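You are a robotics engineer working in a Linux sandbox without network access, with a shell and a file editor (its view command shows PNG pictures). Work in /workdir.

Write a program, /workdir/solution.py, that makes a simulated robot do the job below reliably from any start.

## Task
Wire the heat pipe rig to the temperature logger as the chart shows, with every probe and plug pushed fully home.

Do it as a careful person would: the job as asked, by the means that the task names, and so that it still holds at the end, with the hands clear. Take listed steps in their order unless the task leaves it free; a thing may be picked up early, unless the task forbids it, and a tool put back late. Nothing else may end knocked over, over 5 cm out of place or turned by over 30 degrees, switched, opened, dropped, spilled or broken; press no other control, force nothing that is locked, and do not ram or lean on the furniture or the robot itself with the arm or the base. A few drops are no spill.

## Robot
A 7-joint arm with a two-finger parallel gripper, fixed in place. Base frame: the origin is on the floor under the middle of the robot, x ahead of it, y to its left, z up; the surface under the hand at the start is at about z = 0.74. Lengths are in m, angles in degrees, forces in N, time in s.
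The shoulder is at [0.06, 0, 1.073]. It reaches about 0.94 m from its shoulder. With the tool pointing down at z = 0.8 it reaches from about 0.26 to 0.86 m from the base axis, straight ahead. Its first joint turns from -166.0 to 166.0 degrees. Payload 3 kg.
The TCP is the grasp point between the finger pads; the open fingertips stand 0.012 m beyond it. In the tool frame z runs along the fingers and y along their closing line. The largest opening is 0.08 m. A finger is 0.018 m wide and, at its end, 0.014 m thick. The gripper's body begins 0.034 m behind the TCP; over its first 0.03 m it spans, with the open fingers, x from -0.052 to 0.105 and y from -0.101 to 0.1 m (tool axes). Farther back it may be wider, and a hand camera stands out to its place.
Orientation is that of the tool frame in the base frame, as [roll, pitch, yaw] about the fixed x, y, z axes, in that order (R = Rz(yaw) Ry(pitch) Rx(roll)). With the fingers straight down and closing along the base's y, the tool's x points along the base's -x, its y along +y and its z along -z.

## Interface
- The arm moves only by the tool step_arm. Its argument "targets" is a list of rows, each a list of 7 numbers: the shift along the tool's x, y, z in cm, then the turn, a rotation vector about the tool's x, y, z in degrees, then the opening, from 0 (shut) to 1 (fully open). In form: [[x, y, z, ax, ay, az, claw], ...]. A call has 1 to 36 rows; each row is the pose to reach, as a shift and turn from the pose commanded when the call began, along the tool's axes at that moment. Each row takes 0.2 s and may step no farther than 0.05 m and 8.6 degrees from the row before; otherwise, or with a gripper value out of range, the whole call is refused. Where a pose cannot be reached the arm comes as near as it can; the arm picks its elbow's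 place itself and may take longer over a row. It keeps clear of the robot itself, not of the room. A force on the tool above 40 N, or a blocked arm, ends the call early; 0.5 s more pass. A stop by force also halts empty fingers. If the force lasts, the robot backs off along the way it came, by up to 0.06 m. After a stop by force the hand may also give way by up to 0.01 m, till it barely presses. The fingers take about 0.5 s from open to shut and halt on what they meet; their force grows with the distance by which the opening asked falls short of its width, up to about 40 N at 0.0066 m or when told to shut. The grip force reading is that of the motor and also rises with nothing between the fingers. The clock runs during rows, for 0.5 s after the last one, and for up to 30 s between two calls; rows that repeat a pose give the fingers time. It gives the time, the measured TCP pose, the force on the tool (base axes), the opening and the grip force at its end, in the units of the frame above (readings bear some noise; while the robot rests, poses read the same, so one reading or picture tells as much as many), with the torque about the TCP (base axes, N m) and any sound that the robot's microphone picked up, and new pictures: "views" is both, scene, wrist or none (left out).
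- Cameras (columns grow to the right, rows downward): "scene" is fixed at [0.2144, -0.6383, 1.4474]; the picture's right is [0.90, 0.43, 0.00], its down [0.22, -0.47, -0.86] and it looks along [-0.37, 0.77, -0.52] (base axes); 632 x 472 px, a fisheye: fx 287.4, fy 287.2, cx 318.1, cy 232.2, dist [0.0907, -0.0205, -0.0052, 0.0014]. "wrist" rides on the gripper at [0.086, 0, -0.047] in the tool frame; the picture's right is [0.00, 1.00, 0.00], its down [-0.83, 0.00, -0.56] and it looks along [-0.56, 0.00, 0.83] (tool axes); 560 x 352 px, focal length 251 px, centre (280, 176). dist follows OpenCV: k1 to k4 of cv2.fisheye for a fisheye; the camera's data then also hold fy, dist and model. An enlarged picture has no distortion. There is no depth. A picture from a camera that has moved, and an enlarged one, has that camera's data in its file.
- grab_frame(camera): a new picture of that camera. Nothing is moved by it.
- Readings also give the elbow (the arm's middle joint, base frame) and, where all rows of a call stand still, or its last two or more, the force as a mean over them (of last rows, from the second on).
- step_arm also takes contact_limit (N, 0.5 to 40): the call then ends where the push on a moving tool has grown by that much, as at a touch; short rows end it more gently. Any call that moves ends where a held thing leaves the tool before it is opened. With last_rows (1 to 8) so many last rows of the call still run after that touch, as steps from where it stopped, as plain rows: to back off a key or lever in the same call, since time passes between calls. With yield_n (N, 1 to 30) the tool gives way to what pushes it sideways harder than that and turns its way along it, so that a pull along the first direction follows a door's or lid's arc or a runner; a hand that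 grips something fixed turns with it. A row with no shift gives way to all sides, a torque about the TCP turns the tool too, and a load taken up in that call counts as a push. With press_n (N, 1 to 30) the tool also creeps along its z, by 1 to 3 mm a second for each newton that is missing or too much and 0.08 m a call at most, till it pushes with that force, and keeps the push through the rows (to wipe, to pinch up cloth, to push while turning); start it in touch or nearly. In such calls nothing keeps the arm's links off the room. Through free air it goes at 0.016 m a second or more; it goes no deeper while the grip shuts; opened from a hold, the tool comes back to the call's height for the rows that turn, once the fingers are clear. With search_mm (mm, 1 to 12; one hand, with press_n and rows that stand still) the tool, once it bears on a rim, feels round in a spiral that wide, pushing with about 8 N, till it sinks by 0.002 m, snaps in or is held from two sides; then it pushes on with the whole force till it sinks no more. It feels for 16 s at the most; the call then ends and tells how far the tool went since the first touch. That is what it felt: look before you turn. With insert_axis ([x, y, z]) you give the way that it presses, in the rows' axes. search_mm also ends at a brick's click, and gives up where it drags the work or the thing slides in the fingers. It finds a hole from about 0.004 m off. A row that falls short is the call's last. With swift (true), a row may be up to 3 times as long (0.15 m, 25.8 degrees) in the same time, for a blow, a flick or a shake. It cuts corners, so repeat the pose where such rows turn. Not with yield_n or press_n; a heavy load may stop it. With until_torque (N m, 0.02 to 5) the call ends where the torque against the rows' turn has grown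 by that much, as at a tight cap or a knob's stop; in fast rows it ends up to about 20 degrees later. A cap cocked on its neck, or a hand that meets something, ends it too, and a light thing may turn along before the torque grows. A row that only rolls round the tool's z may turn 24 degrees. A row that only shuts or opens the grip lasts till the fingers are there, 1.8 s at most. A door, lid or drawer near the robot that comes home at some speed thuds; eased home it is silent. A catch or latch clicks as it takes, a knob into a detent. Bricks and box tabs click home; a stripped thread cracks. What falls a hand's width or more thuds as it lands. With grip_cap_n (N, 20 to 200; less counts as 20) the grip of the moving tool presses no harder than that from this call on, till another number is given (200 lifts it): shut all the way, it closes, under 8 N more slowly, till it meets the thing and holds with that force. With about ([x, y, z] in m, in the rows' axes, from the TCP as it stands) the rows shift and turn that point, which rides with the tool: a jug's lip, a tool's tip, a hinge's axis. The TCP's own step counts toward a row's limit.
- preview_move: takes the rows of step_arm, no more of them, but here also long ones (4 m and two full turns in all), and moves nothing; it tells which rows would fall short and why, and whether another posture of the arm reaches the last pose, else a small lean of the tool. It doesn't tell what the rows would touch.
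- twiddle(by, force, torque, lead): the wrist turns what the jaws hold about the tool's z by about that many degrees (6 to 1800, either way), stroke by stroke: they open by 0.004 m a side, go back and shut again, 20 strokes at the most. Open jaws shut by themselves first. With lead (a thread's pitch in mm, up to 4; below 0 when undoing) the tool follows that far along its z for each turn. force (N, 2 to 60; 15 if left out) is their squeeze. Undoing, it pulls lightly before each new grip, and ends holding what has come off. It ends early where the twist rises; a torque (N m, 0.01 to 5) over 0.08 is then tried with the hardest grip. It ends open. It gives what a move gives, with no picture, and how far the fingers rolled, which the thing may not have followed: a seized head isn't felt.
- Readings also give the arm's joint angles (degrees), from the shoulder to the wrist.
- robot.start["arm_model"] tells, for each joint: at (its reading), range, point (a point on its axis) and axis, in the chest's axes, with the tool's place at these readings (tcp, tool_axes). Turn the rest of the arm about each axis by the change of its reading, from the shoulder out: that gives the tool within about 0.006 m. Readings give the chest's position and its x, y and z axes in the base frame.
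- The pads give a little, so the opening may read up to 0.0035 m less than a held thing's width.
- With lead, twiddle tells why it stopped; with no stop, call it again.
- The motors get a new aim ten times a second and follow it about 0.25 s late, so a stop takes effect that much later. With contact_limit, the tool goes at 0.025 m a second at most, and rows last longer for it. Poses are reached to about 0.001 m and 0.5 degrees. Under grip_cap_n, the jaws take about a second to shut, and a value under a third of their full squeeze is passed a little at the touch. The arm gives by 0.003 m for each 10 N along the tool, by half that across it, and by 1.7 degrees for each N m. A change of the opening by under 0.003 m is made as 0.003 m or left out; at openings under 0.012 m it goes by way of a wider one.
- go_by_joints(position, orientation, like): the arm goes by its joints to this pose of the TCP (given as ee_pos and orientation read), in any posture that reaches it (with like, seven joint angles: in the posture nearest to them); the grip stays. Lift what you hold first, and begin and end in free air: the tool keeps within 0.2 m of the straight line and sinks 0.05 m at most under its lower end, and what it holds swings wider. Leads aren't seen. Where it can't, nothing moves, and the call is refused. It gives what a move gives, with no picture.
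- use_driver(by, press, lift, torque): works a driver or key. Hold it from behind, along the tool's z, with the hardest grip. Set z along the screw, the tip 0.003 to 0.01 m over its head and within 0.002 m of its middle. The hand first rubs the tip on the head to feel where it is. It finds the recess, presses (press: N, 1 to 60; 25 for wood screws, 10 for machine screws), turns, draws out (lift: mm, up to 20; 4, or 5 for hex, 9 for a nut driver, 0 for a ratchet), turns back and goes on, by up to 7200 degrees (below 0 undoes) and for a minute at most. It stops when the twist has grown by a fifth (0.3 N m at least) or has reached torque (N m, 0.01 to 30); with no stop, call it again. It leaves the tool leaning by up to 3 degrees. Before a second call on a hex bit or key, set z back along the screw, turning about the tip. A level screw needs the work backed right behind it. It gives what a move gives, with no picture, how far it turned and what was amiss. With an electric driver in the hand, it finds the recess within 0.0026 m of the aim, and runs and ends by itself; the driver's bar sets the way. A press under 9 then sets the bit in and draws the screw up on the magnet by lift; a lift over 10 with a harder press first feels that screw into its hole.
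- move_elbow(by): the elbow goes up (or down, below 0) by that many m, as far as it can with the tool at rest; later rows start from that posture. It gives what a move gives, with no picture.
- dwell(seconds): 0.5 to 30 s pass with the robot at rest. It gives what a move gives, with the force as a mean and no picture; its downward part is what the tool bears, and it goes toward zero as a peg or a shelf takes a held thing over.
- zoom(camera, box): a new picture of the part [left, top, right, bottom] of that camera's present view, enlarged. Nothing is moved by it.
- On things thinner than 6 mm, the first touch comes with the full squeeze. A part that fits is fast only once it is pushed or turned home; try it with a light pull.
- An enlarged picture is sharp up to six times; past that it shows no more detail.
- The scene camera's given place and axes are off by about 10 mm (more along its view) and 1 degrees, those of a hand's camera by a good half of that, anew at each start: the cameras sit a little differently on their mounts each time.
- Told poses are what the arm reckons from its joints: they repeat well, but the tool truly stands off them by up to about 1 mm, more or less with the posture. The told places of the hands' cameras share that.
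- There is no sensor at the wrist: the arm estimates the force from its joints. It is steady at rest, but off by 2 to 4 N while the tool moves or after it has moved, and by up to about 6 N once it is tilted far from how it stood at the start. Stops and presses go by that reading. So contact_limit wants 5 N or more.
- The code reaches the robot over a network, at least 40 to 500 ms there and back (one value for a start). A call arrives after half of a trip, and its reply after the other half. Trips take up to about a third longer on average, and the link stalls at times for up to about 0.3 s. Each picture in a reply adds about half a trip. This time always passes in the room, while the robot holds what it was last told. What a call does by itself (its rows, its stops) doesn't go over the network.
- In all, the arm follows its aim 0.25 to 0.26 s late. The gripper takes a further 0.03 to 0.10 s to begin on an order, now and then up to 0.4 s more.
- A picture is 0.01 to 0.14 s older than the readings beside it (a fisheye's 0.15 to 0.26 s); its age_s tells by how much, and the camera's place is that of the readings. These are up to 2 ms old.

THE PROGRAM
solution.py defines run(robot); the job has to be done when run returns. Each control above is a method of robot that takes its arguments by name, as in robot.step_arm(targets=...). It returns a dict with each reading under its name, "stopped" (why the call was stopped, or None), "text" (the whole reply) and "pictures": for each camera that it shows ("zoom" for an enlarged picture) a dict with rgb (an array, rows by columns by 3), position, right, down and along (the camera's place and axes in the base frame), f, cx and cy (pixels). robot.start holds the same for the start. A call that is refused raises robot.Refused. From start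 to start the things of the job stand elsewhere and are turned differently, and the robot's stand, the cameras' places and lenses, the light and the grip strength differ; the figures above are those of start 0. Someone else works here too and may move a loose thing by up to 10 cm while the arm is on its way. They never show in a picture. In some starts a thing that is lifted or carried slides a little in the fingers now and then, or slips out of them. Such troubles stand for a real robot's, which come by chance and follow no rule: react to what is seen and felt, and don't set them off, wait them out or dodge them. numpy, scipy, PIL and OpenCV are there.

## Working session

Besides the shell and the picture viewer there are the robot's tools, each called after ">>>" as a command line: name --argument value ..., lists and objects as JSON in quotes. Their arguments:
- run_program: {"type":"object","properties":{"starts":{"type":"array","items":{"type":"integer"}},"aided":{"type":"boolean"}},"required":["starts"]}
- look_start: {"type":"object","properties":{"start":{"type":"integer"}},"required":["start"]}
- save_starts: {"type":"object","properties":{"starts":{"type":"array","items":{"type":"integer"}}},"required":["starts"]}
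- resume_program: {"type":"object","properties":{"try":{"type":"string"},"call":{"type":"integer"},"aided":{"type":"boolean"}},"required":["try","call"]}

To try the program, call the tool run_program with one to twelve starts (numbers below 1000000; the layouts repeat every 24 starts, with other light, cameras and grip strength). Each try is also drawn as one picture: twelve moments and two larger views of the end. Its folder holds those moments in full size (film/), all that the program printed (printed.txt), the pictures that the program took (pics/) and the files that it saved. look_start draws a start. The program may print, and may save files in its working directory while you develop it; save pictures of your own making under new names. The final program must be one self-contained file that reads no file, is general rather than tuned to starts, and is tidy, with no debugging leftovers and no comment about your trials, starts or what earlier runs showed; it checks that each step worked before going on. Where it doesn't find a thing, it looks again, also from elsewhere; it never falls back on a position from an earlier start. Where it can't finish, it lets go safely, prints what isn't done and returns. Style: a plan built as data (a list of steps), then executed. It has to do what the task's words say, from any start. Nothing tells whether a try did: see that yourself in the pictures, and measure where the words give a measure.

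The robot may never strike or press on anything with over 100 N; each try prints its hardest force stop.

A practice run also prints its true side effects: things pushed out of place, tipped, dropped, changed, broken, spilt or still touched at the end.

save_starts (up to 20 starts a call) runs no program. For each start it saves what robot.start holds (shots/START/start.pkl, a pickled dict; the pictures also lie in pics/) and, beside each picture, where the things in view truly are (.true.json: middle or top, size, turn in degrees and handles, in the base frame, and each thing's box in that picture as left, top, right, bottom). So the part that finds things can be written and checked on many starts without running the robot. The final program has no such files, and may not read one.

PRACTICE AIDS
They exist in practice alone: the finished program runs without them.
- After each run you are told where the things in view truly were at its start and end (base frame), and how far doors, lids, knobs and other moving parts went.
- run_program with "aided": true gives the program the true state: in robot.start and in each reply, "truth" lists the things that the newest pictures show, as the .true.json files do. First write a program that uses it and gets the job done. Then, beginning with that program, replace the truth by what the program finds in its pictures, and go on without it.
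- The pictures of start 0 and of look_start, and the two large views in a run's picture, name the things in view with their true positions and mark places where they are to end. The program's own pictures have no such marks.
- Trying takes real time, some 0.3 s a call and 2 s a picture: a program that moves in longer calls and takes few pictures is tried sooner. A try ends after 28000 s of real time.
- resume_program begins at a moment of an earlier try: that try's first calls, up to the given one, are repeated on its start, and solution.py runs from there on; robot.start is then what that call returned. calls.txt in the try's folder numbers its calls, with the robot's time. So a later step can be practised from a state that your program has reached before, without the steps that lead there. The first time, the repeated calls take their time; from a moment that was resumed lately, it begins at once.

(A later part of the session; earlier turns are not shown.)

```bash
cd /workdir && cat src/a_base.py
```

```text
"""Wires the heat pipe rig to the temperature logger as the chart shows.

Lengths are in metres and angles in degrees. A pose of the hand is (x, y, z, heading, tilt):
the hand camera faces the heading, and the fingers lean toward it by the tilt.
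"""
import itertools
from dataclasses import dataclass, field, replace
from typing import Callable

import cv2
import numpy as np
from scipy.optimize import least_squares, linear_sum_assignment
from scipy.spatial.transform import Rotation

UP = np.array([0.0, 0.0, 1.0])
NOMINAL_TABLE = 0.74

# The hand.
SHOULDER = np.array([0.06, 0.0, 1.073])
CAMERA_IN_TOOL = np.array([0.086, 0.0, -0.047])
CAMERA_LEAN = 34.0
FULL_OPENING = 0.08
RIG_TILT = 5.0
LOGGER_TILT = 23.0              # keeps the hand off the logger
MOST_TILT = 33.0                # keeps the camera off the table
HOVER = 0.085                   # over an end, for a close look
CARRY_HEIGHT = 0.085
PUSHES = (0.008, 0.012)         # aims beyond a socket's bottom; the arm's give makes a force of them
FINGER_CORNER = np.array([-0.009, 0.0, 0.012])      # the tip's foremost edge, in the tool's axes

# The rig and the logger.
SOCKET_HEIGHT = 0.042
LABEL_HEIGHT = 0.064            # of the logger's coloured labels
LOGGER_PITCH = 0.05
RIG_PITCH = 0.055
PIN_SPACING = 0.011
TABLE_DEPTH = 0.35              # in front of the units

# The leads.
BODY_LENGTH = 0.03
BODY_HEIGHT = 0.016
ROUNDING = 0.0018               # of the body's edges
BOOT_LENGTH = 0.01
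BOOT_WIDTH = 0.008
CABLE_LENGTH = 0.475            # from boot to boot
LEASH = 0.4                     # how far an end is taken from the seated one of its lead
LEAST_SCORE = 0.58              # of a match that counts as an end
FAINT_SCORE = 0.48              # the same, for an end that is known to lie somewhere in view
NO_CABLE = 90.0                 # the cost of a trace that finds no way
UNSEEN = 30.0                   # the cost of a partner that is not in view
SURE = 15.0                     # the lead in cost that makes a pairing of two ends sure


class Trouble(Exception):
    """A step did not work as it should."""


class Covered(Trouble):
    """A cable lies over the end that was to be taken."""


def direction(heading):
    a = np.radians(heading)
    return np.stack([np.cos(a), np.sin(a), np.zeros_like(a)], -1)


def bearing(vector):
    return float(np.degrees(np.arctan2(vector[1], vector[0])))


def wrap(angle):
    return (angle + 180.0) % 360.0 - 180.0


def ramp(value, low, high):
    return np.clip((value - low) / (high - low), 0.0, 1.0)


def grid(*axes):
    """All combinations of the given values, one to a row."""
    return np.stack(np.meshgrid(*axes, indexing="ij"), -1).reshape(-1, len(axes))


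def span(half, step):
    count = int(round(half / step))
    return np.arange(-count, count + 1) * step


def blur(image, sigma):
    return cv2.GaussianBlur(image, (0, 0), sigma)


def sample(image, pixels, outside=0.0):
    """The image's values at an array of (column, row) places."""
    flat = np.asarray(pixels, np.float32).reshape(-1, 2)
    padded = np.pad(flat, ((0, -len(flat) % 1024), (0, 0))).reshape(-1, 1024, 2)
    values = cv2.remap(image, padded, None, cv2.INTER_LINEAR, borderValue=(outside,) * 4)
    values = values.reshape((-1,) + image.shape[2:])[:len(flat)]
    return values.reshape(pixels.shape[:-1] + image.shape[2:])


def tool_axes(heading, tilt):
    turn = Rotation.from_euler("ZY", [heading, -tilt], degrees=True)
    return turn.as_matrix() @ np.diag([-1.0, 1.0, -1.0])


def pose(position, heading, tilt):
    return np.array([*position, heading, tilt], float)


def raised(goal, height):
    return pose(goal[:3] + height * UP, *goal[3:])


def camera_pose(target, heading, lean, distance):
    """The pose whose camera looks at the target from that far, leaning so much from plumb."""
    tilt = lean - CAMERA_LEAN
    sight = direction(heading) * np.sin(np.radians(lean)) - UP * np.cos(np.radians(lean))
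    return pose(target - distance * sight - tool_axes(heading, tilt) @ CAMERA_IN_TOOL, heading, tilt)


def spare_reach(goal):
    """How much farther the arm could stretch at this pose."""
    along = tool_axes(*goal[3:])[:, 2]
    flange = goal[:3] - 0.21 * along - SHOULDER
    axial = flange @ along
    return 0.719 - np.hypot(axial, np.linalg.norm(flange - axial * along) - 0.088)


def wrist_turn(goal):
    """The hand's heading against the arm's, counted from the middle of the wrist's range."""
    return wrap(goal[3] - bearing(goal[:2] - SHOULDER[:2]) - 45)


def wrist_allows(goal):
    return abs(wrist_turn(goal)) < 145


# ---------------------------------------------------------------- pictures

class View:
    """A white-balanced picture and its pinhole camera."""

    def __init__(self, rgb, position, axes, focal, centre):
        self.rgb, self.position, self.axes = rgb, position, axes
        self.focal, self.centre = focal, np.asarray(centre, float)

    def remounted(self, mount):
        """The view with its camera shifted and turned, along and about its own axes."""
        return View(self.rgb, self.position + self.axes @ mount[:3],
                    self.axes @ Rotation.from_rotvec(mount[3:]).as_matrix(), self.focal, self.centre)

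    def project(self, points):
        local = (points - self.position) @ self.axes
        return local[..., :2] / np.maximum(local[..., 2:], 1e-4) * self.focal + self.centre

    def on_level(self, pixels, height):
        """Where the rays through these pixels meet the level plane at that height."""
        flat = (np.asarray(pixels, float) - self.centre) / self.focal
        rays = flat @ self.axes[:, :2].T + self.axes[:, 2]
        return self.position + rays * (height - self.position[2]) / np.minimum(rays[..., 2:], -1e-3)

    def shows(self, points, margin=1):
        pixels = self.project(points)
        return np.all((pixels >= margin) & (pixels < np.array(self.rgb.shape[1::-1]) - margin - 1), -1)

    def paste(self, piece):
        """Lays in another view from the same place, matching its brightness."""
        def lens(view):
            return np.array([[view.focal, 0, view.centre[0]], [0, view.focal, view.centre[1]], [0, 0, 1]])
        warp = lens(self) @ self.axes.T @ piece.axes @ np.linalg.inv(lens(piece))
        size = self.rgb.shape[1::-1]
        rgb = cv2.warpPerspective(piece.rgb, warp, size, flags=cv2.INTER_CUBIC, borderMode=cv2.BORDER_REPLICATE)
        covered = cv2.warpPerspective(np.ones(piece.rgb.shape[:2], np.uint8), warp, size, flags=cv2.INTER_NEAREST) > 0
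        gain = np.median((grey(self.rgb[covered]) + 1) / (grey(rgb[covered]) + 1))
        self.rgb[covered] = np.maximum(rgb[covered] * gain, 0)

    def scale_at(self, point):
        """Pixels to the metre at that point."""
        return self.focal / ((point - self.position) @ self.axes[:, 2])


def grey(rgb):
    return rgb.mean(-1)


def yellowness(rgb):
    r, g, b = np.moveaxis(rgb, -1, 0)
    return ramp((g - b) / (g + 8), 0.18, 0.42) * ramp(g / (r + 4), 0.5, 0.65) * ramp(r, 25, 45)


def redness(rgb):
    r, g, b = np.moveaxis(rgb, -1, 0)
    return ramp((r - np.maximum(g, b)) / (r + 8), 0.3, 0.6) * ramp(r, 25, 45)


def vividness(rgb):
    """Whether the colour is the strong yellow or red of a lead, and no mere brown."""
    r, _, b = np.moveaxis(rgb, -1, 0)
    return ramp((r - b - 12) / (np.maximum(r, 0) + 8), 0.3, 0.45)


def white_balance(pixels):
    """The gains that make the commonest pale colour among these pixels grey."""
    pixels = pixels.reshape(-1, 3).astype(np.float32)
    pale = pixels[(pixels.min(1) > 0.55 * pixels.max(1)) & (pixels.min(1) > 30) & (pixels.max(1) < 250)]
    if len(pale) < 100:
        return np.ones(3, np.float32)
    return 1 / np.median(pale / pale.mean(1, keepdims=True), 0)


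def blobs(mask, least=1):
    """The centres of a mask's patches, the largest first."""
    _, _, stats, centres = cv2.connectedComponentsWithStats(mask.astype(np.uint8))
    areas = stats[1:, cv2.CC_STAT_AREA]
    order = np.argsort(-areas)
    return centres[1:][order[areas[order] >= least]]


class Camera:
    """The hand camera, with what is known of its mount and its colour cast."""

    def __init__(self, robot):
        self.robot = robot
        self.lens = (robot.start["pictures"] or robot.grab_frame(camera="wrist")["pictures"])["wrist"]
        self.mount = np.zeros(6)
        self.gains = None

    def learn_colour_cast(self, view, grey_points):
        self.gains = self.last_gains * white_balance(sample(view.rgb, view.project(grey_points)))

    def view(self, picture):
        gains = self.last_gains = white_balance(picture["rgb"]) if self.gains is None else self.gains
        axes = np.stack([picture["right"], picture["down"], picture["along"]], 1)
        centre = (picture["cx"] - 0.5, picture["cy"] - 0.5)
        told = View(picture["rgb"].astype(np.float32) * gains, np.array(picture["position"], float),
                    Rotation.from_matrix(axes).as_matrix(), picture["f"], centre)
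        return told.remounted(self.mount)

    def look(self):
        return self.view(self.robot.grab_frame(camera="wrist")["pictures"]["wrist"])

    def zoom(self, box):
        box = [int(round(edge)) for edge in box]
        return self.view(self.robot.zoom(camera="wrist", box=box)["pictures"]["zoom"])

    def panorama(self, rows, times=3):
        """The present view, enlarged piece by piece over these rows of pieces."""
        whole = self.look()
        height, width = whole.rgb.shape[:2]
        rgb = cv2.resize(whole.rgb, None, fx=times, fy=times, interpolation=cv2.INTER_CUBIC)
        large = View(rgb, whole.position, whole.axes, whole.focal * times, (whole.centre + 0.5) * times - 0.5)
        for row, column in itertools.product(rows, range(times)):
            piece = self.zoom(np.array([column, row, column + 1, row + 1]) * [width, height, width, height] / times)
            large.paste(piece)
        return large

    def look_at(self, arm, points):
        """The most enlarged picture that holds all these points."""
        lens = self.lens
        size = np.array(lens["rgb"].shape[1::-1], float)
        local = ((points - arm.position) @ arm.axes - CAMERA_IN_TOOL) @ camera_axes_in_tool()
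        local = (local - self.mount[:3]) @ Rotation.from_rotvec(self.mount[3:]).as_matrix()
        pixels = local[:, :2] / np.maximum(local[:, 2:], 1e-3) * lens["f"] + [lens["cx"], lens["cy"]]
        low, high = pixels.min(0), pixels.max(0)
        extent = size * np.clip(np.max((high - low) / size), 1 / 6, 1)
        corner = np.clip((low + high - extent) / 2, 0, size - extent)
        return self.zoom([*corner, *(corner + extent)])


def camera_axes_in_tool():
    s, c = np.sin(np.radians(CAMERA_LEAN)), np.cos(np.radians(CAMERA_LEAN))
    return np.array([[0, 1, 0], [-c, 0, -s], [-s, 0, c]]).T


# ---------------------------------------------------------------- the arm

class Arm:
    """Moves the hand through poses, keeping track of what it was last told."""

    def __init__(self, robot):
        self.robot = robot
        self.reading = robot.start
        self.heard_snap = False
        self.opening = min(FULL_OPENING, robot.start["grip_width"])
        self.take_reading_as_aim()

    @property
    def position(self):
        return np.array(self.reading["ee_pos"], float)

    @property
    def axes(self):
        return Rotation.from_euler("xyz", self.reading["orientation"], degrees=True).as_matrix()

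    @property
    def width(self):
        return self.reading["grip_width"]

    def push_along(self, way):
        return -float(np.dot(self.reading["contact_force"], way))

    def step(self, rows, **options):
        self.reading = self.robot.step_arm(targets=rows, views="none", **options)
        self.heard_snap |= "snap" in str(self.reading.get("heard"))

    def take_reading_as_aim(self):
        self.aim_position, self.aim_axes = self.position, self.axes
        heading = bearing(self.aim_axes[:, 1]) - 90
        tilt = np.degrees(np.arctan2(self.aim_axes[:, 2] @ direction(heading), -self.aim_axes[2, 2]))
        self.aim = pose(self.position, heading, tilt)

    @staticmethod
    def unwound(goal):
        """The pose with its heading written the way round that the wrist can turn."""
        return pose(goal[:3], bearing(goal[:2] - SHOULDER[:2]) + 45 + wrist_turn(goal), goal[4])

    def go(self, *goals, speed=0.22, opening=None, **options):
        """Goes through the poses on straight lines. Tells whether it got there unstopped."""
        if opening is not None:
            self.opening = opening
        path, last = [], self.unwound(self.aim)
        for goal in map(self.unwound, goals):
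            rows = max(np.linalg.norm(goal[:3] - last[:3]) / (0.2 * speed), np.linalg.norm(goal[3:] - last[3:]) / 8)
            path += list(np.linspace(last, goal, int(rows) + 2)[1:])
            last = goal
        path.append(last)
        while path:
            turns = np.abs(np.array(path)[:36, 3] - path[0][3])
            count = len(turns) if turns.max() < 150 else int(np.argmax(turns >= 150))
            if not self.send(path[:count], options):
                return False
            path = path[count:]
        return True

    def send(self, path, options):
        rows = []
        for step in path:
            shift = (step[:3] - self.aim_position) @ self.aim_axes * 100
            turn = Rotation.from_matrix(self.aim_axes.T @ tool_axes(*step[3:])).as_rotvec(degrees=True)
            rows.append([*shift.tolist(), *turn.tolist(), self.opening / FULL_OPENING])
        self.step(rows, **options)
        self.aim, self.aim_position, self.aim_axes = path[-1], path[-1][:3], tool_axes(*path[-1][3:])
        miss = np.linalg.norm(self.position - self.aim_position)
        twist = np.degrees(Rotation.from_matrix(self.axes.T @ self.aim_axes).magnitude())
        unloaded = np.linalg.norm(self.reading["contact_force"]) < 8
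        if self.reading["stopped"] or "out of reach" in self.reading["text"] or unloaded and (miss > 0.0018 or twist > 1.2):
            self.take_reading_as_aim()
        return not self.reading["stopped"] and miss < 0.015

    def shifted(self, shift):
        return pose(self.aim[:3] + shift, *self.aim[3:])

    def at_height(self, z):
        return self.shifted(UP * (z - self.aim[2]))

    def move(self, *goals, **options):
        if not self.go(*goals, **options):
            raise Trouble(f"the arm was held up ({self.reading['stopped'] or 'out of reach'})")

    def travel(self, goal, clear_height, **options):
        """With empty fingers: rises to the height, crosses over and comes down on the goal."""
        over = pose([*goal[:2], max(goal[2], clear_height)], *goal[3:])
        rise = [self.at_height(clear_height)] if self.aim[2] < clear_height else []
        if not self.go(*rise, over, goal, **options):
            if not self.reading["stopped"]:
                self.unwind(over)
            self.move(over, goal)

    def grip(self, opening):
        self.opening = opening
        self.send([self.aim] * 3, {})

    def feel_for_hole(self, way):
        """Presses on along a direction and feels round. Tells whether the search came to an end in time."""
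        rows = [[0.0] * 6 + [self.opening / FULL_OPENING]] * 10
        self.step(rows, insert_axis=(way @ self.aim_axes).tolist(), press_n=20, search_mm=5)
        self.take_reading_as_aim()
        if self.reading["stopped"]:
            return True
        self.go(self.shifted(0.02 * way), contact_limit=7, speed=0.01)      # only a stop makes the aim known again
        return False

    def raise_elbow(self):
        """Undoes the elbow's sideways drift, with the hand at rest."""
        if abs(self.reading["joint angles"][2]) > 20:
            try:
                self.reading = self.robot.move_elbow(by=0.3)
            except self.robot.Refused:
                pass

    def unwind(self, goal):
        """Goes through free air to the goal, in a posture with no joint twisted aside."""
        facing = bearing(goal[:2] - SHOULDER[:2])
        _, shoulder, _, elbow, _, _, _ = self.reading["joint angles"]
        shoulder = shoulder if abs(self.reading["joint angles"][2]) < 45 else 0.0
        like = [facing, shoulder, 0.0, elbow, 0.0, 180 - elbow - shoulder - goal[4], facing - self.unwound(goal)[3]]
        orientation = Rotation.from_matrix(tool_axes(*goal[3:])).as_euler("xyz", degrees=True)
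        try:
            self.reading = self.robot.go_by_joints(position=goal[:3].tolist(), orientation=orientation.tolist(),
                                                   like=[float(angle) for angle in like])
            self.take_reading_as_aim()
        except self.robot.Refused:
            pass

    def straighten(self):
        """High in free air: leaves a twisted posture."""
        joints = self.reading["joint angles"]
        if abs(joints[2]) > 20 or abs(joints[4]) > 60:
            self.unwind(self.aim)
```

```bash
cd /workdir && cat src/c_ends.py src/d_trace.py src/dev_rec.py; cat t22.py; cat t20.py
```

```text
# ---------------------------------------------------------------- probes and plugs

@dataclass(frozen=True)
class Kind:
    """A kind of end: a box with pins in front and a black boot behind, where the cable leaves."""
    name: str
    width: float
    pin: float
    pin_places: tuple
    body_colour: str
    cable_colour: str


PROBE = Kind("steel probe", 0.016, 0.014, (0.0,), "steel", "yellow")
YELLOW_PLUG = Kind("yellow plug", 0.024, 0.014, (-PIN_SPACING / 2, PIN_SPACING / 2), "yellow", "yellow")
RED_PLUG = Kind("red plug", 0.016, 0.010, (0.0,), "red", "red")
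CABLE = Kind("cable", 0.004, 0.0, (), "", "")       # a piece of it, to drag an end by
NUMBER_OF = {PROBE: 4, YELLOW_PLUG: 4, RED_PLUG: 2}

CORNERS = grid([-1, 1], [-1, 1], [-1, 1])
EDGES = np.array([pair for pair in itertools.combinations(range(8), 2)
                  if np.sum(CORNERS[pair[0]] != CORNERS[pair[1]]) == 1])
EDGE_FACES = CORNERS[EDGES].mean(1)


def lying(kind, centre, heading):
    return End(kind, np.r_[centre, heading, 0.0, 0.0])


def body_axes(angles):
    """Ahead, left and up, as columns, for (heading, pitch, roll); pitch lifts the pins."""
    return Rotation.from_euler("ZYX", np.asarray(angles) * [1, -1, 1], degrees=True).as_matrix()


@dataclass(frozen=True, eq=False)
class End:
    """A probe or plug as seen. Its state is its body's (x, y, z, heading, pitch, roll)."""
    kind: Kind
    state: np.ndarray
    score: float = 0.0

    @property
    def centre(self):
        return self.state[:3]

    @property
    def heading(self):
        return self.state[3]

    @property
    def boot(self):
        return self.points([-BODY_LENGTH / 2 - BOOT_LENGTH, 0, 0])

    @property
    def bed(self):
        """Points of the table that it takes up, with a margin."""
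        return self.points(grid(np.linspace(-0.025, 0.03, 12), np.linspace(-1, 1, 7) * (self.kind.width / 2 + 0.004), [0]))

    def points(self, model):
        return self.centre + np.asarray(model) @ body_axes(self.state[3:]).T

    def overlaps(self, other):
        """Whether the two would have their bodies or their boots in one place."""
        boot = [-(BODY_LENGTH + BOOT_LENGTH) / 2, 0, 0]
        core = self.points(grid(span(0.012, 0.004), span(self.kind.width / 2 - 0.003, 0.002), [0]))
        return np.linalg.norm(self.points(boot) - other.points(boot)) < 0.007 or other.covers(core).mean() > 0.2

    def covers(self, points, beyond=0.0, beside=0.0):
        """Which points lie, seen from above, on the body or within these margins of it."""
        ahead, aside, _ = np.abs((points - self.centre) @ body_axes([self.heading, 0, 0])).T
        return (ahead < BODY_LENGTH / 2 + beyond) & (aside < self.kind.width / 2 + beside)

    def lies_as(self, other, slack=1):
        near = np.linalg.norm((self.centre - other.centre)[:2]) < 0.008 * slack
        return near and self.kind is other.kind and abs(wrap(self.heading - other.heading)) < 15 * slack

    def surroundings(self, margin):
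        return self.centre + CORNERS * [margin, margin, BODY_HEIGHT]


class Sight:
    """What a view shows of leads: their colours and their edges."""

    def __init__(self, view, spot, least_colour=0.75):
        self.view = view
        self.least_colour = least_colour    # the share of a body that has to show its colour; glare bleaches it
        self.millimetre = view.scale_at(spot) / 1000
        rgb = blur(view.rgb, max(0.6, 0.25 * self.millimetre))
        bright = rgb.max(-1)
        r, g, b = np.moveaxis(rgb, -1, 0)
        warm = ramp((r - b) / (r + 8), 0.17, 0.4) * ramp(r, 25, 45)
        yellow = warm * ramp((g - b) / np.maximum(r - b, 1), 0.3, 0.55)
        black = ramp(bright / np.percentile(bright[::4, ::4], 70), 0.5, 0.25)
        self.colours = {"yellow": yellow, "red": warm - yellow, "black": black, "steel": 1 - warm}
        light = np.log(np.maximum(rgb, 0) + 25)
        dx, dy = (cv2.Sobel(light, -1, *order, scale=self.millimetre / 8) for order in ((1, 0), (0, 1)))
        tensor = np.stack([(dx * dx).mean(-1), 2 * (dx * dy).mean(-1), (dy * dy).mean(-1)], -1)
        self.edges = tensor / (tensor[..., :1] + tensor[..., 2:] + 0.09 ** 2)
        self.colourless_edges = self.edges * self.shrunk(self.colours["steel"], 2)[..., None]

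    def shrunk(self, image, millimetres):
        return cv2.erode(image, np.ones((int(millimetres * self.millimetre) | 1,) * 2, np.uint8))

    def peaks(self, image, where):
        """The pixels where the image is higher than all around, the highest first."""
        found = where & (image == -self.shrunk(-image, 9))
        return np.argwhere(found)[np.argsort(-image[found]), ::-1]

    def pixels(self, states, model):
        """Where the model's points show, for a body in each of these states."""
        flat = np.reshape(model, (-1, 3)) if np.ndim(model) < 4 else np.reshape(model, (len(states), -1, 3))
        points = states[:, None, :3] + flat @ body_axes(states[:, 3:]).transpose(0, 2, 1)
        return self.view.project(points).reshape((len(states),) + np.shape(model)[-3:-1] + (2,))

    def share(self, colour, states, model):
        return sample(self.colours[colour], self.pixels(states, model))

    def sharpness(self, edges, states, lines):
        """How clear an edge runs along each of the model's lines."""
        ends = self.pixels(states, lines)
        run = ends[:, :, 1:] - ends[:, :, :1]
        x, y = np.moveaxis(run[:, :, 0] / (np.linalg.norm(run, axis=-1) + 1e-6), -1, 0)
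        tensor = sample(edges, ends[:, :, :1] + run * np.linspace(0.05, 0.95, 7)[:, None]).mean(2)
        return tensor[..., 0] * y * y - tensor[..., 1] * x * y + tensor[..., 2] * x * x

    def outline(self, kind, states):
        """The lines of the rounded body's twelve edges as seen, and how many faces show at each."""
        core = np.array([BODY_LENGTH, kind.width, BODY_HEIGHT]) / 2 - ROUNDING
        eye = np.einsum("ni,nij->nj", self.view.position - states[:, :3], body_axes(states[:, 3:]))
        faces_seen = np.sum(eye[:, None] * EDGE_FACES > core + ROUNDING, -1)
        grazing = np.cross(eye[:, None] - EDGE_FACES * core, EDGE_FACES == 0)
        grazing *= np.sign(np.sum(grazing * EDGE_FACES, -1, keepdims=True))
        outward = np.where(faces_seen[..., None] == 1, grazing, EDGE_FACES)
        outward = outward / (np.linalg.norm(outward, axis=-1, keepdims=True) + 1e-9)
        return (CORNERS * core)[EDGES] + ROUNDING * outward[:, :, None], faces_seen

    def score(self, kind, states):
        """How well an end of this kind in each of these states matches the picture, from 0 to 1."""
        lines, faces_seen = self.outline(kind, states)
        if kind is PROBE:       # its sides mirror the table, so the rim of its top face counts most
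            edges, weights = self.colourless_edges, np.where(EDGE_FACES[:, 2] > 0, 1, 0.25) * (faces_seen > 0)
        else:
            edges, weights = self.edges, np.choose(faces_seen, [0, 1, 0.15])
        weights = weights * np.where(EDGE_FACES[:, 0] == 0, 1.5, np.where(EDGE_FACES[:, 2] == 0, 0.4, 1))
        outline = np.sum(self.sharpness(edges, states, lines) * weights, 1) / weights.sum(1)
        front, rear = BODY_LENGTH / 2, -BODY_LENGTH / 2
        pins = self.sharpness(edges, states, [[[front + kind.pin * part, place + side, 0] for part in (0.5, 0.87)]
                                              for place in kind.pin_places for side in (-0.0012, 0.0012)])
        boot = self.share("black", states, grid(rear - np.array([0.003, 0.005, 0.007]), span(0.0015, 0.0015), [0.001]))
        cable = self.share(kind.cable_colour, states,
                           grid(rear - BOOT_LENGTH - np.array([0.003, 0.006]), span(0.001, 0.001), [0]))
        body = self.share(kind.body_colour, states,
                          grid(span(0.012, 0.004), np.linspace(-0.4, 0.4, 4) * kind.width, [0.003]))
        shape = 0.45 * outline + 0.15 * pins.mean(1) + 0.25 * boot.mean(1) + 0.15 * cable.max(1)
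        return shape * ramp(body.mean(1), 0, self.least_colour)

    def shows_cable_on(self, end):
        """Whether a cable lies on the end's top: by its colour, or by its rims where both are yellow."""
        top = grid(span(0.01, 0.001), span(end.kind.width / 2 - 0.004, 0.001), [BODY_HEIGHT / 2])
        pixels = self.view.project(end.points(top))
        rgb = sample(blur(self.view.rgb, 0.4 * self.millimetre), pixels)
        foreign = vividness(rgb) * (sample(self.colours[end.kind.body_colour], pixels) < 0.3)
        strokes = direction(np.arange(0, 180, 15.0))[:, None] * np.array([[-0.005], [0.005]])
        lines = np.reshape(top[:, None, None] + strokes, (-1, 2, 3))
        lines = lines[np.all(np.abs(lines[..., :2]) < [0.0121, 0.0071], (1, 2))]
        rims = self.sharpness(self.edges * self.shrunk(self.colours["yellow"], 3)[..., None], end.state[None], lines)
        return foreign.mean() > 0.04 or end.kind is YELLOW_PLUG and rims.max() > 0.4

    def fit(self, kind, state, *stages):
        """The best match near a state; a stage maps indices of the state to the offsets to try."""
        stages = [[stage.get(i, [0.0]) for i in range(6)] for stage in stages]
        return End(kind, *best_fit(lambda states: self.score(kind, states), state, stages))

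    def refit(self, end):
        """The end, found anew near its place; it may lie aslant on something."""
        fits = []
        for rise in (0.0, 0.003, 0.008, 0.016):
            centre = end.centre + rise * UP
            if rise > 0.004:
                centre = end.centre + (self.view.position - end.centre) * rise / (self.view.position - end.centre)[2]
            fit = self.fit(end.kind, [*centre, *end.state[3:]],
                           {0: span(0.007, 0.001), 1: span(0.007, 0.001), 3: span(6, 3)},
                           {0: span(0.001, 0.0005), 1: span(0.001, 0.0005), 3: span(3, 1), 4: span(15 * (rise > 0), 5)})
            fits.append((fit.score - 0.03 * (rise > 0) - 3 * rise, fit))
        return max(fits, key=lambda fit: fit[0])[1]

    def matches(self, height, allowed):
        """What may be ends on allowed places, with their axes at that height; the likeliest first."""
        by_cable = -self.shrunk(-blur(vividness(self.view.rgb), self.millimetre), 28) > 0.6
        dark = -blur(np.log(np.maximum(self.view.rgb.max(-1), 0) + 15), 1.5 * self.millimetre)
        speck = dark + self.shrunk(-self.shrunk(dark, 14), 14)
        boots = self.peaks(speck, (speck > 0.25) & (self.colours["black"] > 0.3) & by_cable)
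        seeds = [(kind, boots, (BODY_LENGTH + BOOT_LENGTH) / 2) for kind in (PROBE, YELLOW_PLUG, RED_PLUG)]
        for kind in (YELLOW_PLUG, RED_PLUG):
            patch = blur(self.colours[kind.body_colour], 5 * self.millimetre)
            seeds.append((kind, self.peaks(patch, patch > 0.7), 0.0))
        found, tries = [], grid(span(0.0015, 0.0015), span(0.0015, 0.0015), [0], np.arange(0, 360, 5.0), [0], [0])
        for kind, pixels, offset in seeds:
            spots = self.view.on_level(pixels, height)
            for spot in spots[allowed(spots)][:40]:
                states = tries + np.pad(spot + offset * direction(tries[:, 3]), ((0, 0), (0, 3)))
                scores = self.score(kind, states)
                if scores.max() > 0.25:
                    found.append(self.fit(kind, states[np.argmax(scores)],
                                          {0: span(0.004, 0.001), 1: span(0.004, 0.001), 3: span(12, 3)},
                                          {0: span(0.001, 0.0005), 1: span(0.001, 0.0005), 3: span(3, 1)}))
        found = [end for end in found if allowed(end.centre)]
        return sorted(found, key=lambda end: -end.score - 0.1 * (end.kind is not PROBE))


# ---------------------------------------------------------------- following cables

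def cable_map(sight, ends):
    """How likely a yellow cable runs at each pixel, in view or hidden under something."""
    hidden = sight.colours["red"].copy()
    for end in ends:
        box = CORNERS * [BODY_LENGTH / 2 + 0.006, end.kind.width / 2 + 0.001, BODY_HEIGHT / 2] - [0.004, 0, 0]
        cv2.fillConvexPoly(hidden, cv2.convexHull(sight.view.project(end.points(box)).astype(np.int32)), 1)
    return blur(np.maximum(sight.colours["yellow"], 0.7 * hidden), 0.7 * sight.millimetre)


def follow_cable(view, cables, level, start, targets):
    """For each target, the cost of the smoothest cable of a lead's length that leads to it."""
    step, turns = 0.004, span(18, 3)

    def outlet(end):
        """Where its cable seems to begin on the table, and how much of the cable that leaves out."""
        seen = view.on_level(view.project(end.boot), level)
        return seen, (end.boot - seen) @ direction(end.heading) + 0.25 * (end.boot[2] - level)

    origin, length = outlet(start)
    offsets = grid(span(0.002, 0.001), span(15, 3))
    places = origin + offsets[:, :1] * direction(start.heading + 90)
    headings, costs = start.heading + 180 + offsets[:, 1], np.zeros(len(offsets))
    tolerance = 0.005 + 0.3 * (start.boot[2] - level)
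    outlets, best = [outlet(target) for target in targets], np.full(len(targets), NO_CABLE)
    while length < CABLE_LENGTH + 0.08:
        length += step
        headings = (headings[:, None] + turns).ravel()
        places = np.repeat(places, len(turns), 0) + step * direction(headings)
        costs = (costs[:, None] + (turns / 9) ** 2).ravel() + 2.5 * ramp(sample(cables, view.project(places)), 0.8, 0.1)
        order = np.argsort(costs)
        cells = np.round(np.c_[places[order, :2] / 0.0015, headings[order] / 6]) @ [1e7, 1e3, 1]
        keep = order[np.sort(np.unique(cells, return_index=True)[1])][:1500]
        places, headings, costs = places[keep], headings[keep], costs[keep]
        for k, (target, (goal, extra)) in enumerate(zip(targets, outlets)):
            ahead, aside = (goal - places) @ direction(target.heading), (goal - places) @ direction(target.heading + 90)
            misfit = np.minimum(((length + ahead + extra - CABLE_LENGTH) / tolerance) ** 2, 25)
            total = costs + misfit + (aside / 0.003) ** 2 + (wrap(headings - target.heading) / 20) ** 2
            best[k] = np.min(total[np.abs(ahead) < step], initial=best[k])
    return best


def cable_pieces(sight, end, level, length):
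    """Pieces of the end's cable, from its boot on, as far as it is seen to run."""
    colour = blur(sight.colours[end.kind.cable_colour], sight.millimetre)
    place, heading, pieces = sight.view.on_level(sight.view.project(end.boot), level), end.heading + 180, []
    for _ in range(int(length / 0.005)):
        headings = heading + span(27, 3)
        ahead = place + direction(headings)[:, None] * np.array([[0.004], [0.008], [0.012]])
        shares = sample(colour, sight.view.project(ahead)).mean(1) - np.abs(headings - heading) / 150
        if shares.max() < 0.2:
            break
        heading = headings[np.argmax(shares)]
        place = place + 0.005 * direction(heading)
        pieces.append(lying(CABLE, place, heading + 180))
    return pieces


def pair_up(costs):
    """For each row, its column in the cheapest one-to-one pairing, and the cost of doing otherwise."""
    def pairing(table):
        rows, columns = linear_sum_assignment(table)
        return columns, table[rows, columns].sum()

    columns, total = pairing(costs)
    margins = []
    for row, column in enumerate(columns):
        barred = costs.copy()
        barred[row, column] = 1e6
        margins.append(pairing(barred)[1] - total)
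    return columns, np.array(margins)


# ---- development recorder (not part of the final program)
import pickle as _pickle, sys as _sys, traceback as _tb
class _Rec:
    def __init__(s, robot):
        s._r = robot; s.start = robot.start; s.Refused = robot.Refused; s.log = [('start', [], {}, robot.start)]
    def __getattr__(s, name):
        f = getattr(s._r, name)
        def call(**kw):
            st = [x.name for x in _tb.extract_stack()[:-1] if 'solution' in x.filename]
            r = f(**kw); s.log.append((name, st, kw, r)); return r
        return call
NOTES = []
def note(tag, **kw):
    NOTES.append((len(_REC.log), tag, kw))
_run = run
def run(robot):
    global _REC
    _REC = _Rec(robot)
    try:
        _run(_REC)
    finally:
        _pickle.dump(_REC.log, open('rec.pkl', 'wb'))
from dv import *
import dv
from mont import montage
L,rig,logger,cam,P=calib('runs/026_start47'); b=Bench(rig,logger)
ims=[]
v=cam.view(list(L[269][3]['pictures'].values())[0]); ims.append(cv2.resize(u8(v.rgb)[::-1,::-1,::-1],None,fx=1.4,fy=1.4))
s=Sight(v,np.array([0.665,0.035,0.748])); E=Scene(b,s,0.58).ends; print([(e.kind.name,round(e.score,2)) for e in E])
e=Sight(v,E[0].centre,0.3).refit(E[0])
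top = grid(span(0.01, 0.001), span(e.kind.width / 2 - 0.004, 0.001), [BODY_HEIGHT / 2]).reshape(21, -1, 3)
rgb = sample(blur(v.rgb, 0.4 * s.millimetre), v.project(e.points(top)))
lap=np.abs(cv2.Laplacian(np.log(rgb[..., :2].mean(-1) + 25), -1))[1:-1, 1:-1]
print([(t,round(float((lap>t).mean()),2)) for t in (0.01,0.02,0.03,0.045,0.06)])

seat={170:'HEATER SUPPLY A',193:'HEATER SUPPLY A CH2',216:'HEATER SUPPLY A CH2 B',238:'HEATER SUPPLY A CH2 B CH1',260:'HEATER SUPPLY A CH2 B CH1 C',283:'HEATER SUPPLY A CH2 B CH1 C CH4',291:'HEATER SUPPLY A CH2 B CH1 C CH4',299:'HEATER SUPPLY A CH2 B CH1 C CH4'}
for k,names in seat.items():
    b.seated={s:b.home(s) for s in [HEATER,SUPPLY,*POINTS.values(),*CHANNELS.values()] if s.label.replace(' ','') in names.split()}
    view,_=pano(cam,L,k); sc=Scene(b,Sight(view,b.point(0,0.15)),FAINT_SCORE)
    print(k,[(e.kind.name[:1],round(e.score,2),*np.round(b.local(e.centre),2).tolist()) for e in sc.ends][:11])
    if k in(193,238,283):
        c=view.project(b.point(-0.12,0.135)); ims.append(cv2.resize(cv2.getRectSubPix(u8(view.rgb),(260,164),(float(c[0]),float(c[1])))[::-1,::-1,::-1],(784,493),interpolation=cv2.INTER_CUBIC))
cv2.imwrite('v/a.png',montage(ims,2,['269','193','238','283']))
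"""survey detection against truth"""
from t18 import *
from mont import montage
B={}
def bench(d):
    if d['run'] not in B:
        rm,rh,lm,lh,*_=pickle.load(open(d['run']+'/fit.pkl','rb')); B[d['run']]=(replace(RIG,middle=rm,heading=rh),replace(LOGGER,middle=lm,heading=lh))
    b=Bench(*B[d['run']]); T=[End(KIND[n],s) for l in d['truth'] for n,s in l]
    for e in T:
        for s in [HEATER,SUPPLY,*POINTS.values(),*CHANNELS.values()]:
            if s.kind is e.kind and np.linalg.norm(b.home(s).centre-e.centre)<0.006: b.seated[s]=b.home(s)
    return b,[e for e in T if e.centre[2]<0.775]
if __name__=='__main__':
    redo=len(sys.argv)>1; idx=range(len(S)) if not redo else eval(sys.argv[1])
    ims=[];names=[];tot=0;sc=[];t0=time.time()
    for n in idx:
        d=S[n]; v,E=mk(d); b,T=bench(d); ends=Scene(b,Sight(v,b.point(0,0.15)),FAINT_SCORE).ends if redo else E['ends']
        good=lambda e,t:e.kind is t.kind and np.linalg.norm(e.centre[:2]-t.centre[:2])<0.006 and abs(wrap(e.heading-t.heading))<15
        bad=[('miss',t) for t in T if not any(good(e,t) for e in ends) and v.shows(t.centre,20)]+[('phan',e) for e in ends if not any(good(e,t) for t in T)]
        tot+=len(T); sc+=[e.score for e in ends if any(good(e,t) for t in T)]
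        for w,e in bad:
            im=u8(v.rgb); 
            for x in ends: draw_end(im,v,x)
            c=v.project(e.centre); ims.append(cv2.resize(cv2.getRectSubPix(im,(130,130),(float(c[0]),float(c[1])))[::-1,::-1,::-1],(195,195))); names.append(f'{n} {w} {e.kind.name[0]} {e.score:.2f} z{e.centre[2]*1000-740:.0f}')
    print(tot,'miss',sum('miss' in x for x in names),'phantom',sum('phan' in x for x in names),np.round(np.percentile(sc,[0,1,5,50]),2),round(time.time()-t0))
    print('; '.join(names)[:2500])
    if ims: st=max(1,-(-len(ims)//48)); cv2.imwrite('v/a.png',montage(ims[::st],8,names[::st]))
```

```bash
cd /workdir && cat src/b_units.py src/b_zchart.py; cat dv.py | head -80; cat sv.py
```

```text
# ---------------------------------------------------------------- the rig and the logger

@dataclass(frozen=True)
class Unit:
    """The rig or the logger: a box with a row of five sockets in its upright front face."""
    name: str
    pitch: float
    holes: tuple                # their places along the face
    extent: tuple               # half width, depth, height
    middle: np.ndarray = None   # of the middle socket's mouth
    heading: float = 0.0        # the way a plug goes in

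    def point(self, along, out=0.0, up=0.0):
        """From the middle socket: to the right along the face, out in front of it, and up."""
        along, out, up = (np.asarray(v, float)[..., None] for v in (along, out, up))
        return self.middle + along * direction(self.heading - 90) - out * direction(self.heading) + up * UP

    def local(self, points):
        offset = points - self.middle
        return offset @ direction(self.heading - 90), -offset @ direction(self.heading)

    def socket(self, index):
        return self.point((index - 2) * self.pitch)

    def hole_points(self):
        return self.point(self.holes)


LOGGER = Unit("logger", LOGGER_PITCH, (-2 * LOGGER_PITCH,) + tuple(
    i * LOGGER_PITCH + side * PIN_SPACING / 2 for i in range(-1, 3) for side in (-1, 1)), (0.13, 0.11, 0.1))
RIG = Unit("rig", RIG_PITCH, tuple(i * RIG_PITCH for i in range(-2, 3)), (0.14, 0.07, 0.072))


def best_fit(score, start, stages):
    """Coarse-to-fine grid search; each stage lists the offsets to try for each parameter."""
    best, value = np.asarray(start, float), -np.inf
    for stage in stages:
        tried = best + grid(*stage)
        values = score(tried)
        best, value = tried[np.argmax(values)], float(values.max())
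    return best, value


def placed(poses, model):
    """The model's (ahead, left, z) points set down at each (x, y, heading)."""
    ahead, left = direction(poses[:, 2])[:, None], direction(poses[:, 2] + 90)[:, None]
    origin = np.c_[poses[:, :2], np.zeros(len(poses))][:, None]
    return origin + model[:, :1] * ahead + model[:, 1:2] * left + model[:, 2:] * UP


def spot_logger(view):
    """The logger, known by one red and four yellow labels in a row on a dark face; or None."""
    height = NOMINAL_TABLE + LABEL_HEIGHT
    red, yellow = redness(view.rgb), yellowness(view.rgb)
    r, _, b = np.moveaxis(view.rgb, -1, 0)
    navy = ramp((b - r) / (b + 8), 0.05, 0.25).astype(np.float32)
    patch = grid([0.0], span(0.016, 0.004), height + span(0.004, 0.004))
    labels = [patch - [0, i * LOGGER_PITCH, 0] for i in range(5)]
    gaps = grid([0.0], -(np.arange(4) + 0.5) * LOGGER_PITCH, height + span(0.004, 0.004))
    below = grid([0.0], -0.1 + span(0.11, 0.01), height - np.array([0.014, 0.03, 0.04]))

    def score(poses):
        def mean(image, model):
            return sample(image, view.project(placed(poses, model))).mean(1)
        parts = [mean(red, labels[0])] + [mean(yellow, label) for label in labels[1:]] + [mean(navy, below)]
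        facing = np.sum((poses[:, :2] - view.position[:2]) * direction(poses[:, 2])[:, :2], 1) > 0.02
        return (np.prod(parts, 0) ** (1 / 6) - 0.5 * mean(yellow, gaps)) * facing

    fits = [best_fit(score, [*seed[:2], 0], [([0], [0], np.arange(0, 360, 1.5)),
                                             (span(0.009, 0.003), span(0.009, 0.003), span(3, 0.75))])
            for seed in view.on_level(blobs(blur(red, 1.0) > 0.2, 3)[:30], height)]
    (x, y, heading), value = max(fits, key=lambda fit: fit[1], default=((0, 0, 0), 0))
    if value < 0.25:
        return None
    supply = np.array([x, y, NOMINAL_TABLE + SOCKET_HEIGHT])
    return replace(LOGGER, middle=supply + 2 * LOGGER_PITCH * direction(heading - 90), heading=wrap(heading))


def spot_rig(view, logger):
    """The rig, known by a rust-red block and four pale ones, each with a dark hole; or None."""
    height = logger.middle[2]
    light = np.log(grey(view.rgb) + 10)
    red = redness(view.rgb)
    around = np.array([[0, 0.008, 0], [0, -0.008, 0], [0, 0, 0.008], [0, 0, -0.008],
                       [0, 0.014, -0.01], [0, -0.014, -0.01]])
    holes = np.array([[0, -i * RIG_PITCH, height] for i in range(5)])

    def score(poses):
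        def values(image, model):
            return sample(image, view.project(placed(poses, model)))
        rims = values(light, (holes[1:, None] + around).reshape(-1, 3)).reshape(len(poses), 4, -1)
        darker = np.clip(rims.min(2) - values(light, holes[1:]), -0.1, 0.6)
        return darker.mean(1) * values(red, holes[0] + around).mean(1)

    seeds = view.on_level(blobs(blur(red, 1.5) > 0.5, 40)[:8], height)
    fits = [best_fit(score, [*seed[:2], logger.heading],
                     [(span(0.05, 0.002), span(0.05, 0.002), span(12, 1.0)),
                      (span(0.002, 0.0005), span(0.002, 0.0005), span(1, 0.25))])
            for seed in seeds if abs(logger.local(seed)[1]) < 0.15]
    (x, y, heading), value = max(fits, key=lambda fit: fit[1], default=((0, 0, 0), 0))
    if value < 0.15:
        return None
    return replace(RIG, middle=np.array([x, y, height]) + 2 * RIG_PITCH * direction(heading - 90), heading=heading)


def find_holes(view, unit, slack):
    """{hole's index: pixel} for the unit's open holes; the unit may stand off by the slack."""
    step, near = 0.00025, 12
    along, up = span(unit.extent[0] + 3 * slack, step), span(2 * slack + 0.008, step)
    face = unit.point(along[None], 0, up[:, None])
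    light = np.log(grey(sample(view.rgb, view.project(face))) + 10)
    radii = np.hypot(*np.meshgrid(span(0.005, step), span(0.005, step)))
    inner, rim = radii < 0.0018, (radii > 0.0026) & (radii < 0.004)
    response = cv2.filter2D(light, -1, (rim / rim.sum() - inner / inner.sum()).astype(np.float32))
    response *= view.shows(face, 6)
    rough = blur(np.clip(response, 0, 0.5), 4)
    holes = np.array([[0, -place, 0] for place in unit.holes])

    def on_face(poses):
        rays = placed(poses[:, [0, 1, 3]], holes) + poses[:, None, 2:3] * UP - view.position
        inward = direction(unit.heading)
        points = view.position + rays * ((unit.middle - view.position) @ inward / (rays @ inward))[..., None]
        return np.stack([unit.local(points)[0] - along[0], points[..., 2] - unit.middle[2] - up[0]], -1) / step

    offsets = span(slack, 0.001)
    fit, _ = best_fit(lambda poses: sample(rough, on_face(poses)).sum(1), [*unit.middle, unit.heading],
                      [(offsets, offsets, offsets, span(150 * slack, 0.75))])
    found = {}
    for index, (column, row) in enumerate(np.round(on_face(fit[None])[0]).astype(int) - near):
        window = response[max(row, 0):row + 2 * near + 1, max(column, 0):column + 2 * near + 1]
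        if window.shape != (2 * near + 1, 2 * near + 1) or window.max() < 0.15:
            continue
        weights = np.maximum(window - 0.5 * window.max(), 0)
        j, i = (np.indices(window.shape) * weights).sum((1, 2)) / weights.sum()
        if np.hypot(i - near, j - near) < near / 2:
            found[index] = view.project(unit.point(along[column] + i * step, 0, up[row] + j * step))
    return found


def adjust(units, sightings):
    """Fits the units' places and the camera's mount to the holes seen: (units, mount, error)."""
    def moved(x):
        return [replace(unit, middle=np.array([*(unit.middle[:2] + x[7 + 3 * k:9 + 3 * k]), units[0].middle[2] + x[6]]),
                        heading=unit.heading + np.degrees(x[9 + 3 * k])) for k, unit in enumerate(units)]

    def misses(x):
        holes = [unit.hole_points() for unit in moved(x)]
        return np.concatenate([
            (view.remounted(x[:6]).project(holes[k][index]) - pixel) / view.scale_at(holes[k][index])
            for view, k, found in sightings for index, pixel in found.items()])

    def residuals(x):
        table = units[0].middle[2] + x[6] - SOCKET_HEIGHT
        return np.r_[misses(x) / 0.0003, x[:3] / 0.005, x[3:6] / 0.012, (table - NOMINAL_TABLE) / 0.003]

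    x = least_squares(residuals, np.zeros(7 + 3 * len(units)), loss="soft_l1", x_scale=0.001).x
    return moved(x), x[:6], float(np.sqrt(np.mean(misses(x) ** 2)))


# ---------------------------------------------------------------- the chart

GLYPHS = {"A": "..#.. .###. .#.#. .#.#. ##### #...# #...#", "1": ".##.. #.#.. ..#.. ..#.. ..#.. ..#.. #####",
          "B": "####. #...# #...# ####. #...# #...# ####.", "2": ".###. #...# ....# ...#. ..#.. .#... #####",
          "C": ".###. #...# #.... #.... #.... #...# .###.", "3": ".###. #...# ....# ..##. ....# #...# .###.",
          "D": "####. #...# #...# #...# #...# #...# ####.", "4": "...#. ..##. .#.#. #..#. ##### ...#. ...#."}


def chart_lines(sheet):
    """The ends of the chart's five coloured lines in an upright picture, from the top down; or None."""
    warmth = blur((sheet[..., 0] - sheet[..., 2]) / (sheet[..., 0] + 8), 0.8)
    thin = cv2.morphologyEx(warmth, cv2.MORPH_TOPHAT, np.ones((15, 1), np.uint8))
    _, labels, stats, _ = cv2.connectedComponentsWithStats((thin > 0.15).astype(np.uint8))
    lines = []
    for label in np.flatnonzero(stats[1:, cv2.CC_STAT_WIDTH] > 80) + 1:
        y, x = np.nonzero(labels == label)
        line = np.polyfit(x, y, 1)
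        if np.std(y - np.polyval(line, x)) < 3:
            lines.append([(end, np.polyval(line, end)) for end in (x.min(), x.max())])
    for five in itertools.combinations(sorted(lines, key=lambda line: line[0][1])[:12], 5):
        five = np.array(five, np.float32)
        evenly_spaced = np.abs(np.diff(five, 2, axis=0)).max() < 8
        if evenly_spaced and np.diff(five[:, 0, 1]).min() > 20:
            return five
    return None


def pattern(glyph):
    small = blur(cv2.resize(np.float32(glyph), (15, 21), interpolation=cv2.INTER_AREA), 1.2).ravel()
    return (small - small.mean()) / (np.linalg.norm(small - small.mean()) + 1e-6)


def last_glyph(cell):
    """The mask of the rightmost letter or digit in a grey picture; blank if there is none."""
    ink = cell < (np.median(cell) + np.percentile(cell, 2)) / 2
    _, labels, stats, _ = cv2.connectedComponentsWithStats(ink.astype(np.uint8))
    for label in np.argsort(-stats[1:, cv2.CC_STAT_LEFT]) + 1:
        x, y, width, height, _ = stats[label]
        if 0.4 * len(cell) < height < 0.95 * len(cell) and 0.3 * height < width < 1.5 * height:
            return labels[y:y + height, x:x + width] == label
    return np.zeros((1, 1))


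def read_column(cells, symbols):
    """The symbol that each picture ends with, each symbol once; or None if that is not clear."""
    known = [pattern([[dot == "#" for dot in row] for row in GLYPHS[symbol].split()]) for symbol in symbols]
    likeness = np.array([pattern(last_glyph(cell)) for cell in cells]) @ np.transpose(known)
    rows, picks = linear_sum_assignment(-likeness)
    return [symbols[pick] for pick in picks] if likeness[rows, picks].min() > 0.6 else None


def read_wiring(sheet):
    """{the rig's letter: the logger's channel} from the four rows under the heater's; or None."""
    lines = chart_lines(sheet)
    if lines is None:
        return None
    to_sheet, _ = cv2.findHomography(grid(np.arange(5.0), [0.0, 1.0])[:, [1, 0]], lines.reshape(-1, 2))

    def cell(row, left):        # in units of a line's length and of the lines' spacing
        places = np.meshgrid(left + np.linspace(0.04, 0.57, 180), row + np.linspace(-0.46, 0.32, 58))
        return sample(grey(sheet), cv2.perspectiveTransform(np.stack(places, -1), to_sheet))

    letters = read_column([cell(row, -0.6) for row in range(1, 5)], "ABCD")
    digits = read_column([cell(row, 1.0) for row in range(1, 5)], "1234")
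    return dict(zip(letters, digits)) if letters and digits else None
import pickle, numpy as np, cv2, sys, glob
src=''.join(open(f).read() for f in sorted(glob.glob('src/[a-y]_*.py')) )
exec(src)
class Fake:
    def __init__(s,L): s.start=L[0][3]
def load(run):
    L=pickle.load(open(run+'/rec.pkl','rb'))
    rm,rh,lm,lh,mount,gains,err=pickle.load(open(run+'/fit.pkl','rb'))
    rig=replace(RIG,middle=rm,heading=rh); logger=replace(LOGGER,middle=lm,heading=lh)
    cam=Camera(Fake(L)); cam.mount=mount; cam.gains=gains
    P=[(i,list(r['pictures'].values())[0],r) for i,(n,st,kw,r) in enumerate(L) if i and r.get('pictures')]
    return L,rig,logger,cam,P
def save(name,rgb): cv2.imwrite(name,np.clip(rgb,0,255).astype(np.uint8)[:,:,::-1])
KIND={'steel probe':PROBE,'yellow plug':YELLOW_PLUG,'red plug':RED_PLUG}
def true_ends(truth):
    out=[]
    for t in truth:
        if t['name'] in KIND:
            k=KIND[t['name']]; h=t['yaw']+90
            out.append(End(k,np.r_[np.array(t['centre'])-direction(h)*(0 if k is RED_PLUG else 0.002),h,0,0]))
    return out
def draw_end(img,view,e,col=(0,255,0),sc=1):
    half=np.array([BODY_LENGTH,e.kind.width,BODY_HEIGHT])/2
    p=(view.project(e.points(CORNERS*half))+0.5)*sc-0.5
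    for a,b in EDGES: cv2.line(img,tuple(np.round(p[a]*16).astype(int)),tuple(np.round(p[b]*16).astype(int)),col,1,cv2.LINE_AA,4)
    q=(view.project(e.boot)+0.5)*sc-0.5; cv2.circle(img,tuple(np.round(q).astype(int)),2,col,-1)
def u8(rgb): return np.ascontiguousarray(np.clip(rgb,0,255).astype(np.uint8))
def survey9(s):
    L,rig,logger,cam,P=load(f'runs/009_start{s}')
    k=[j for j,(i,p,r) in enumerate(P) if L[i][0]=='grab_frame'][-1]
    whole=cam.view(P[k][1]); times=3
    large=View(cv2.resize(whole.rgb,None,fx=times,fy=times,interpolation=cv2.INTER_CUBIC),whole.position,whole.axes,whole.focal*times,(whole.centre+0.5)*times-0.5)
    for i,p,r in P[k+1:k+7]: large.paste(cam.view(p))
    return L,rig,logger,cam,P,k,large,true_ends(P[k][2]['truth'])
import os
class Replay:
    class Refused(Exception): pass
    def __init__(s,L): s.L=L; s.i=0; s.start=L[0][3]
    def __getattr__(s,name):
        def call(**kw):
            s.i+=1
            while s.L[s.i][0]!=name: s.i+=1
            return s.L[s.i][3]
        return call
def calib(run,chart=True):
    L=pickle.load(open(run+'/rec.pkl','rb'))
    if not os.path.exists(run+'/fit.pkl'):
        job=Job(Replay(L)); job.find_bench()
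        job.robot.i=[i for i,x in enumerate(L) if 'measure_sockets' in x[1]][0]-1
        job.measure_sockets(); b=job.bench
        pickle.dump((b.rig.middle,b.rig.heading,b.logger.middle,b.logger.heading,job.camera.mount,job.camera.gains,0),open(run+'/fit.pkl','wb'))
    return load(run)
def pano(cam,L,i):
    """the panorama whose grab_frame is the last one at or before call i"""
    k=[j for j in range(i+1) if L[j][0]=='grab_frame' and 'panorama' in L[j][1]][-1]
    pic=lambda j:list(L[j][3]['pictures'].values())[0]
    whole=cam.view(pic(k)); times=3
    large=View(cv2.resize(whole.rgb,None,fx=times,fy=times,interpolation=cv2.INTER_CUBIC),whole.position,whole.axes,whole.focal*times,(whole.centre+0.5)*times-0.5)
    for j in range(k+1,k+7): large.paste(cam.view(pic(j)))
    return large,L[k][3].get('truth')
"""sv.py RUN FITRUN [lo hi cols scale]: the surveys of a run"""
from dv import *
from mont import montage
L=pickle.load(open('runs/'+sys.argv[1]+'/rec.pkl','rb'))
fit='runs/'+sys.argv[2]
if not os.path.exists(fit+'/fit.pkl'): calib(fit)
rm,rh,lm,lh,mount,gains,_=pickle.load(open(fit+'/fit.pkl','rb'))
cam=Camera.__new__(Camera); cam.mount=mount; cam.gains=gains
lo,hi,cols,sc=(list(map(float,sys.argv[3:]))+[0,99,2,0.6][len(sys.argv)-3:])
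ks=[i for i,x in enumerate(L) if x[0]=='grab_frame' and 'panorama' in x[1]][int(lo):int(hi)]
ims=[cv2.resize(u8(pano(cam,L,k)[0].rgb[::-1,::-1][200:920,230:1680])[:,:,::-1],None,fx=sc,fy=sc,interpolation=cv2.INTER_AREA) for k in ks]
cv2.imwrite('v/a.png',montage(ims,int(cols),[str(k) for k in ks]))
```

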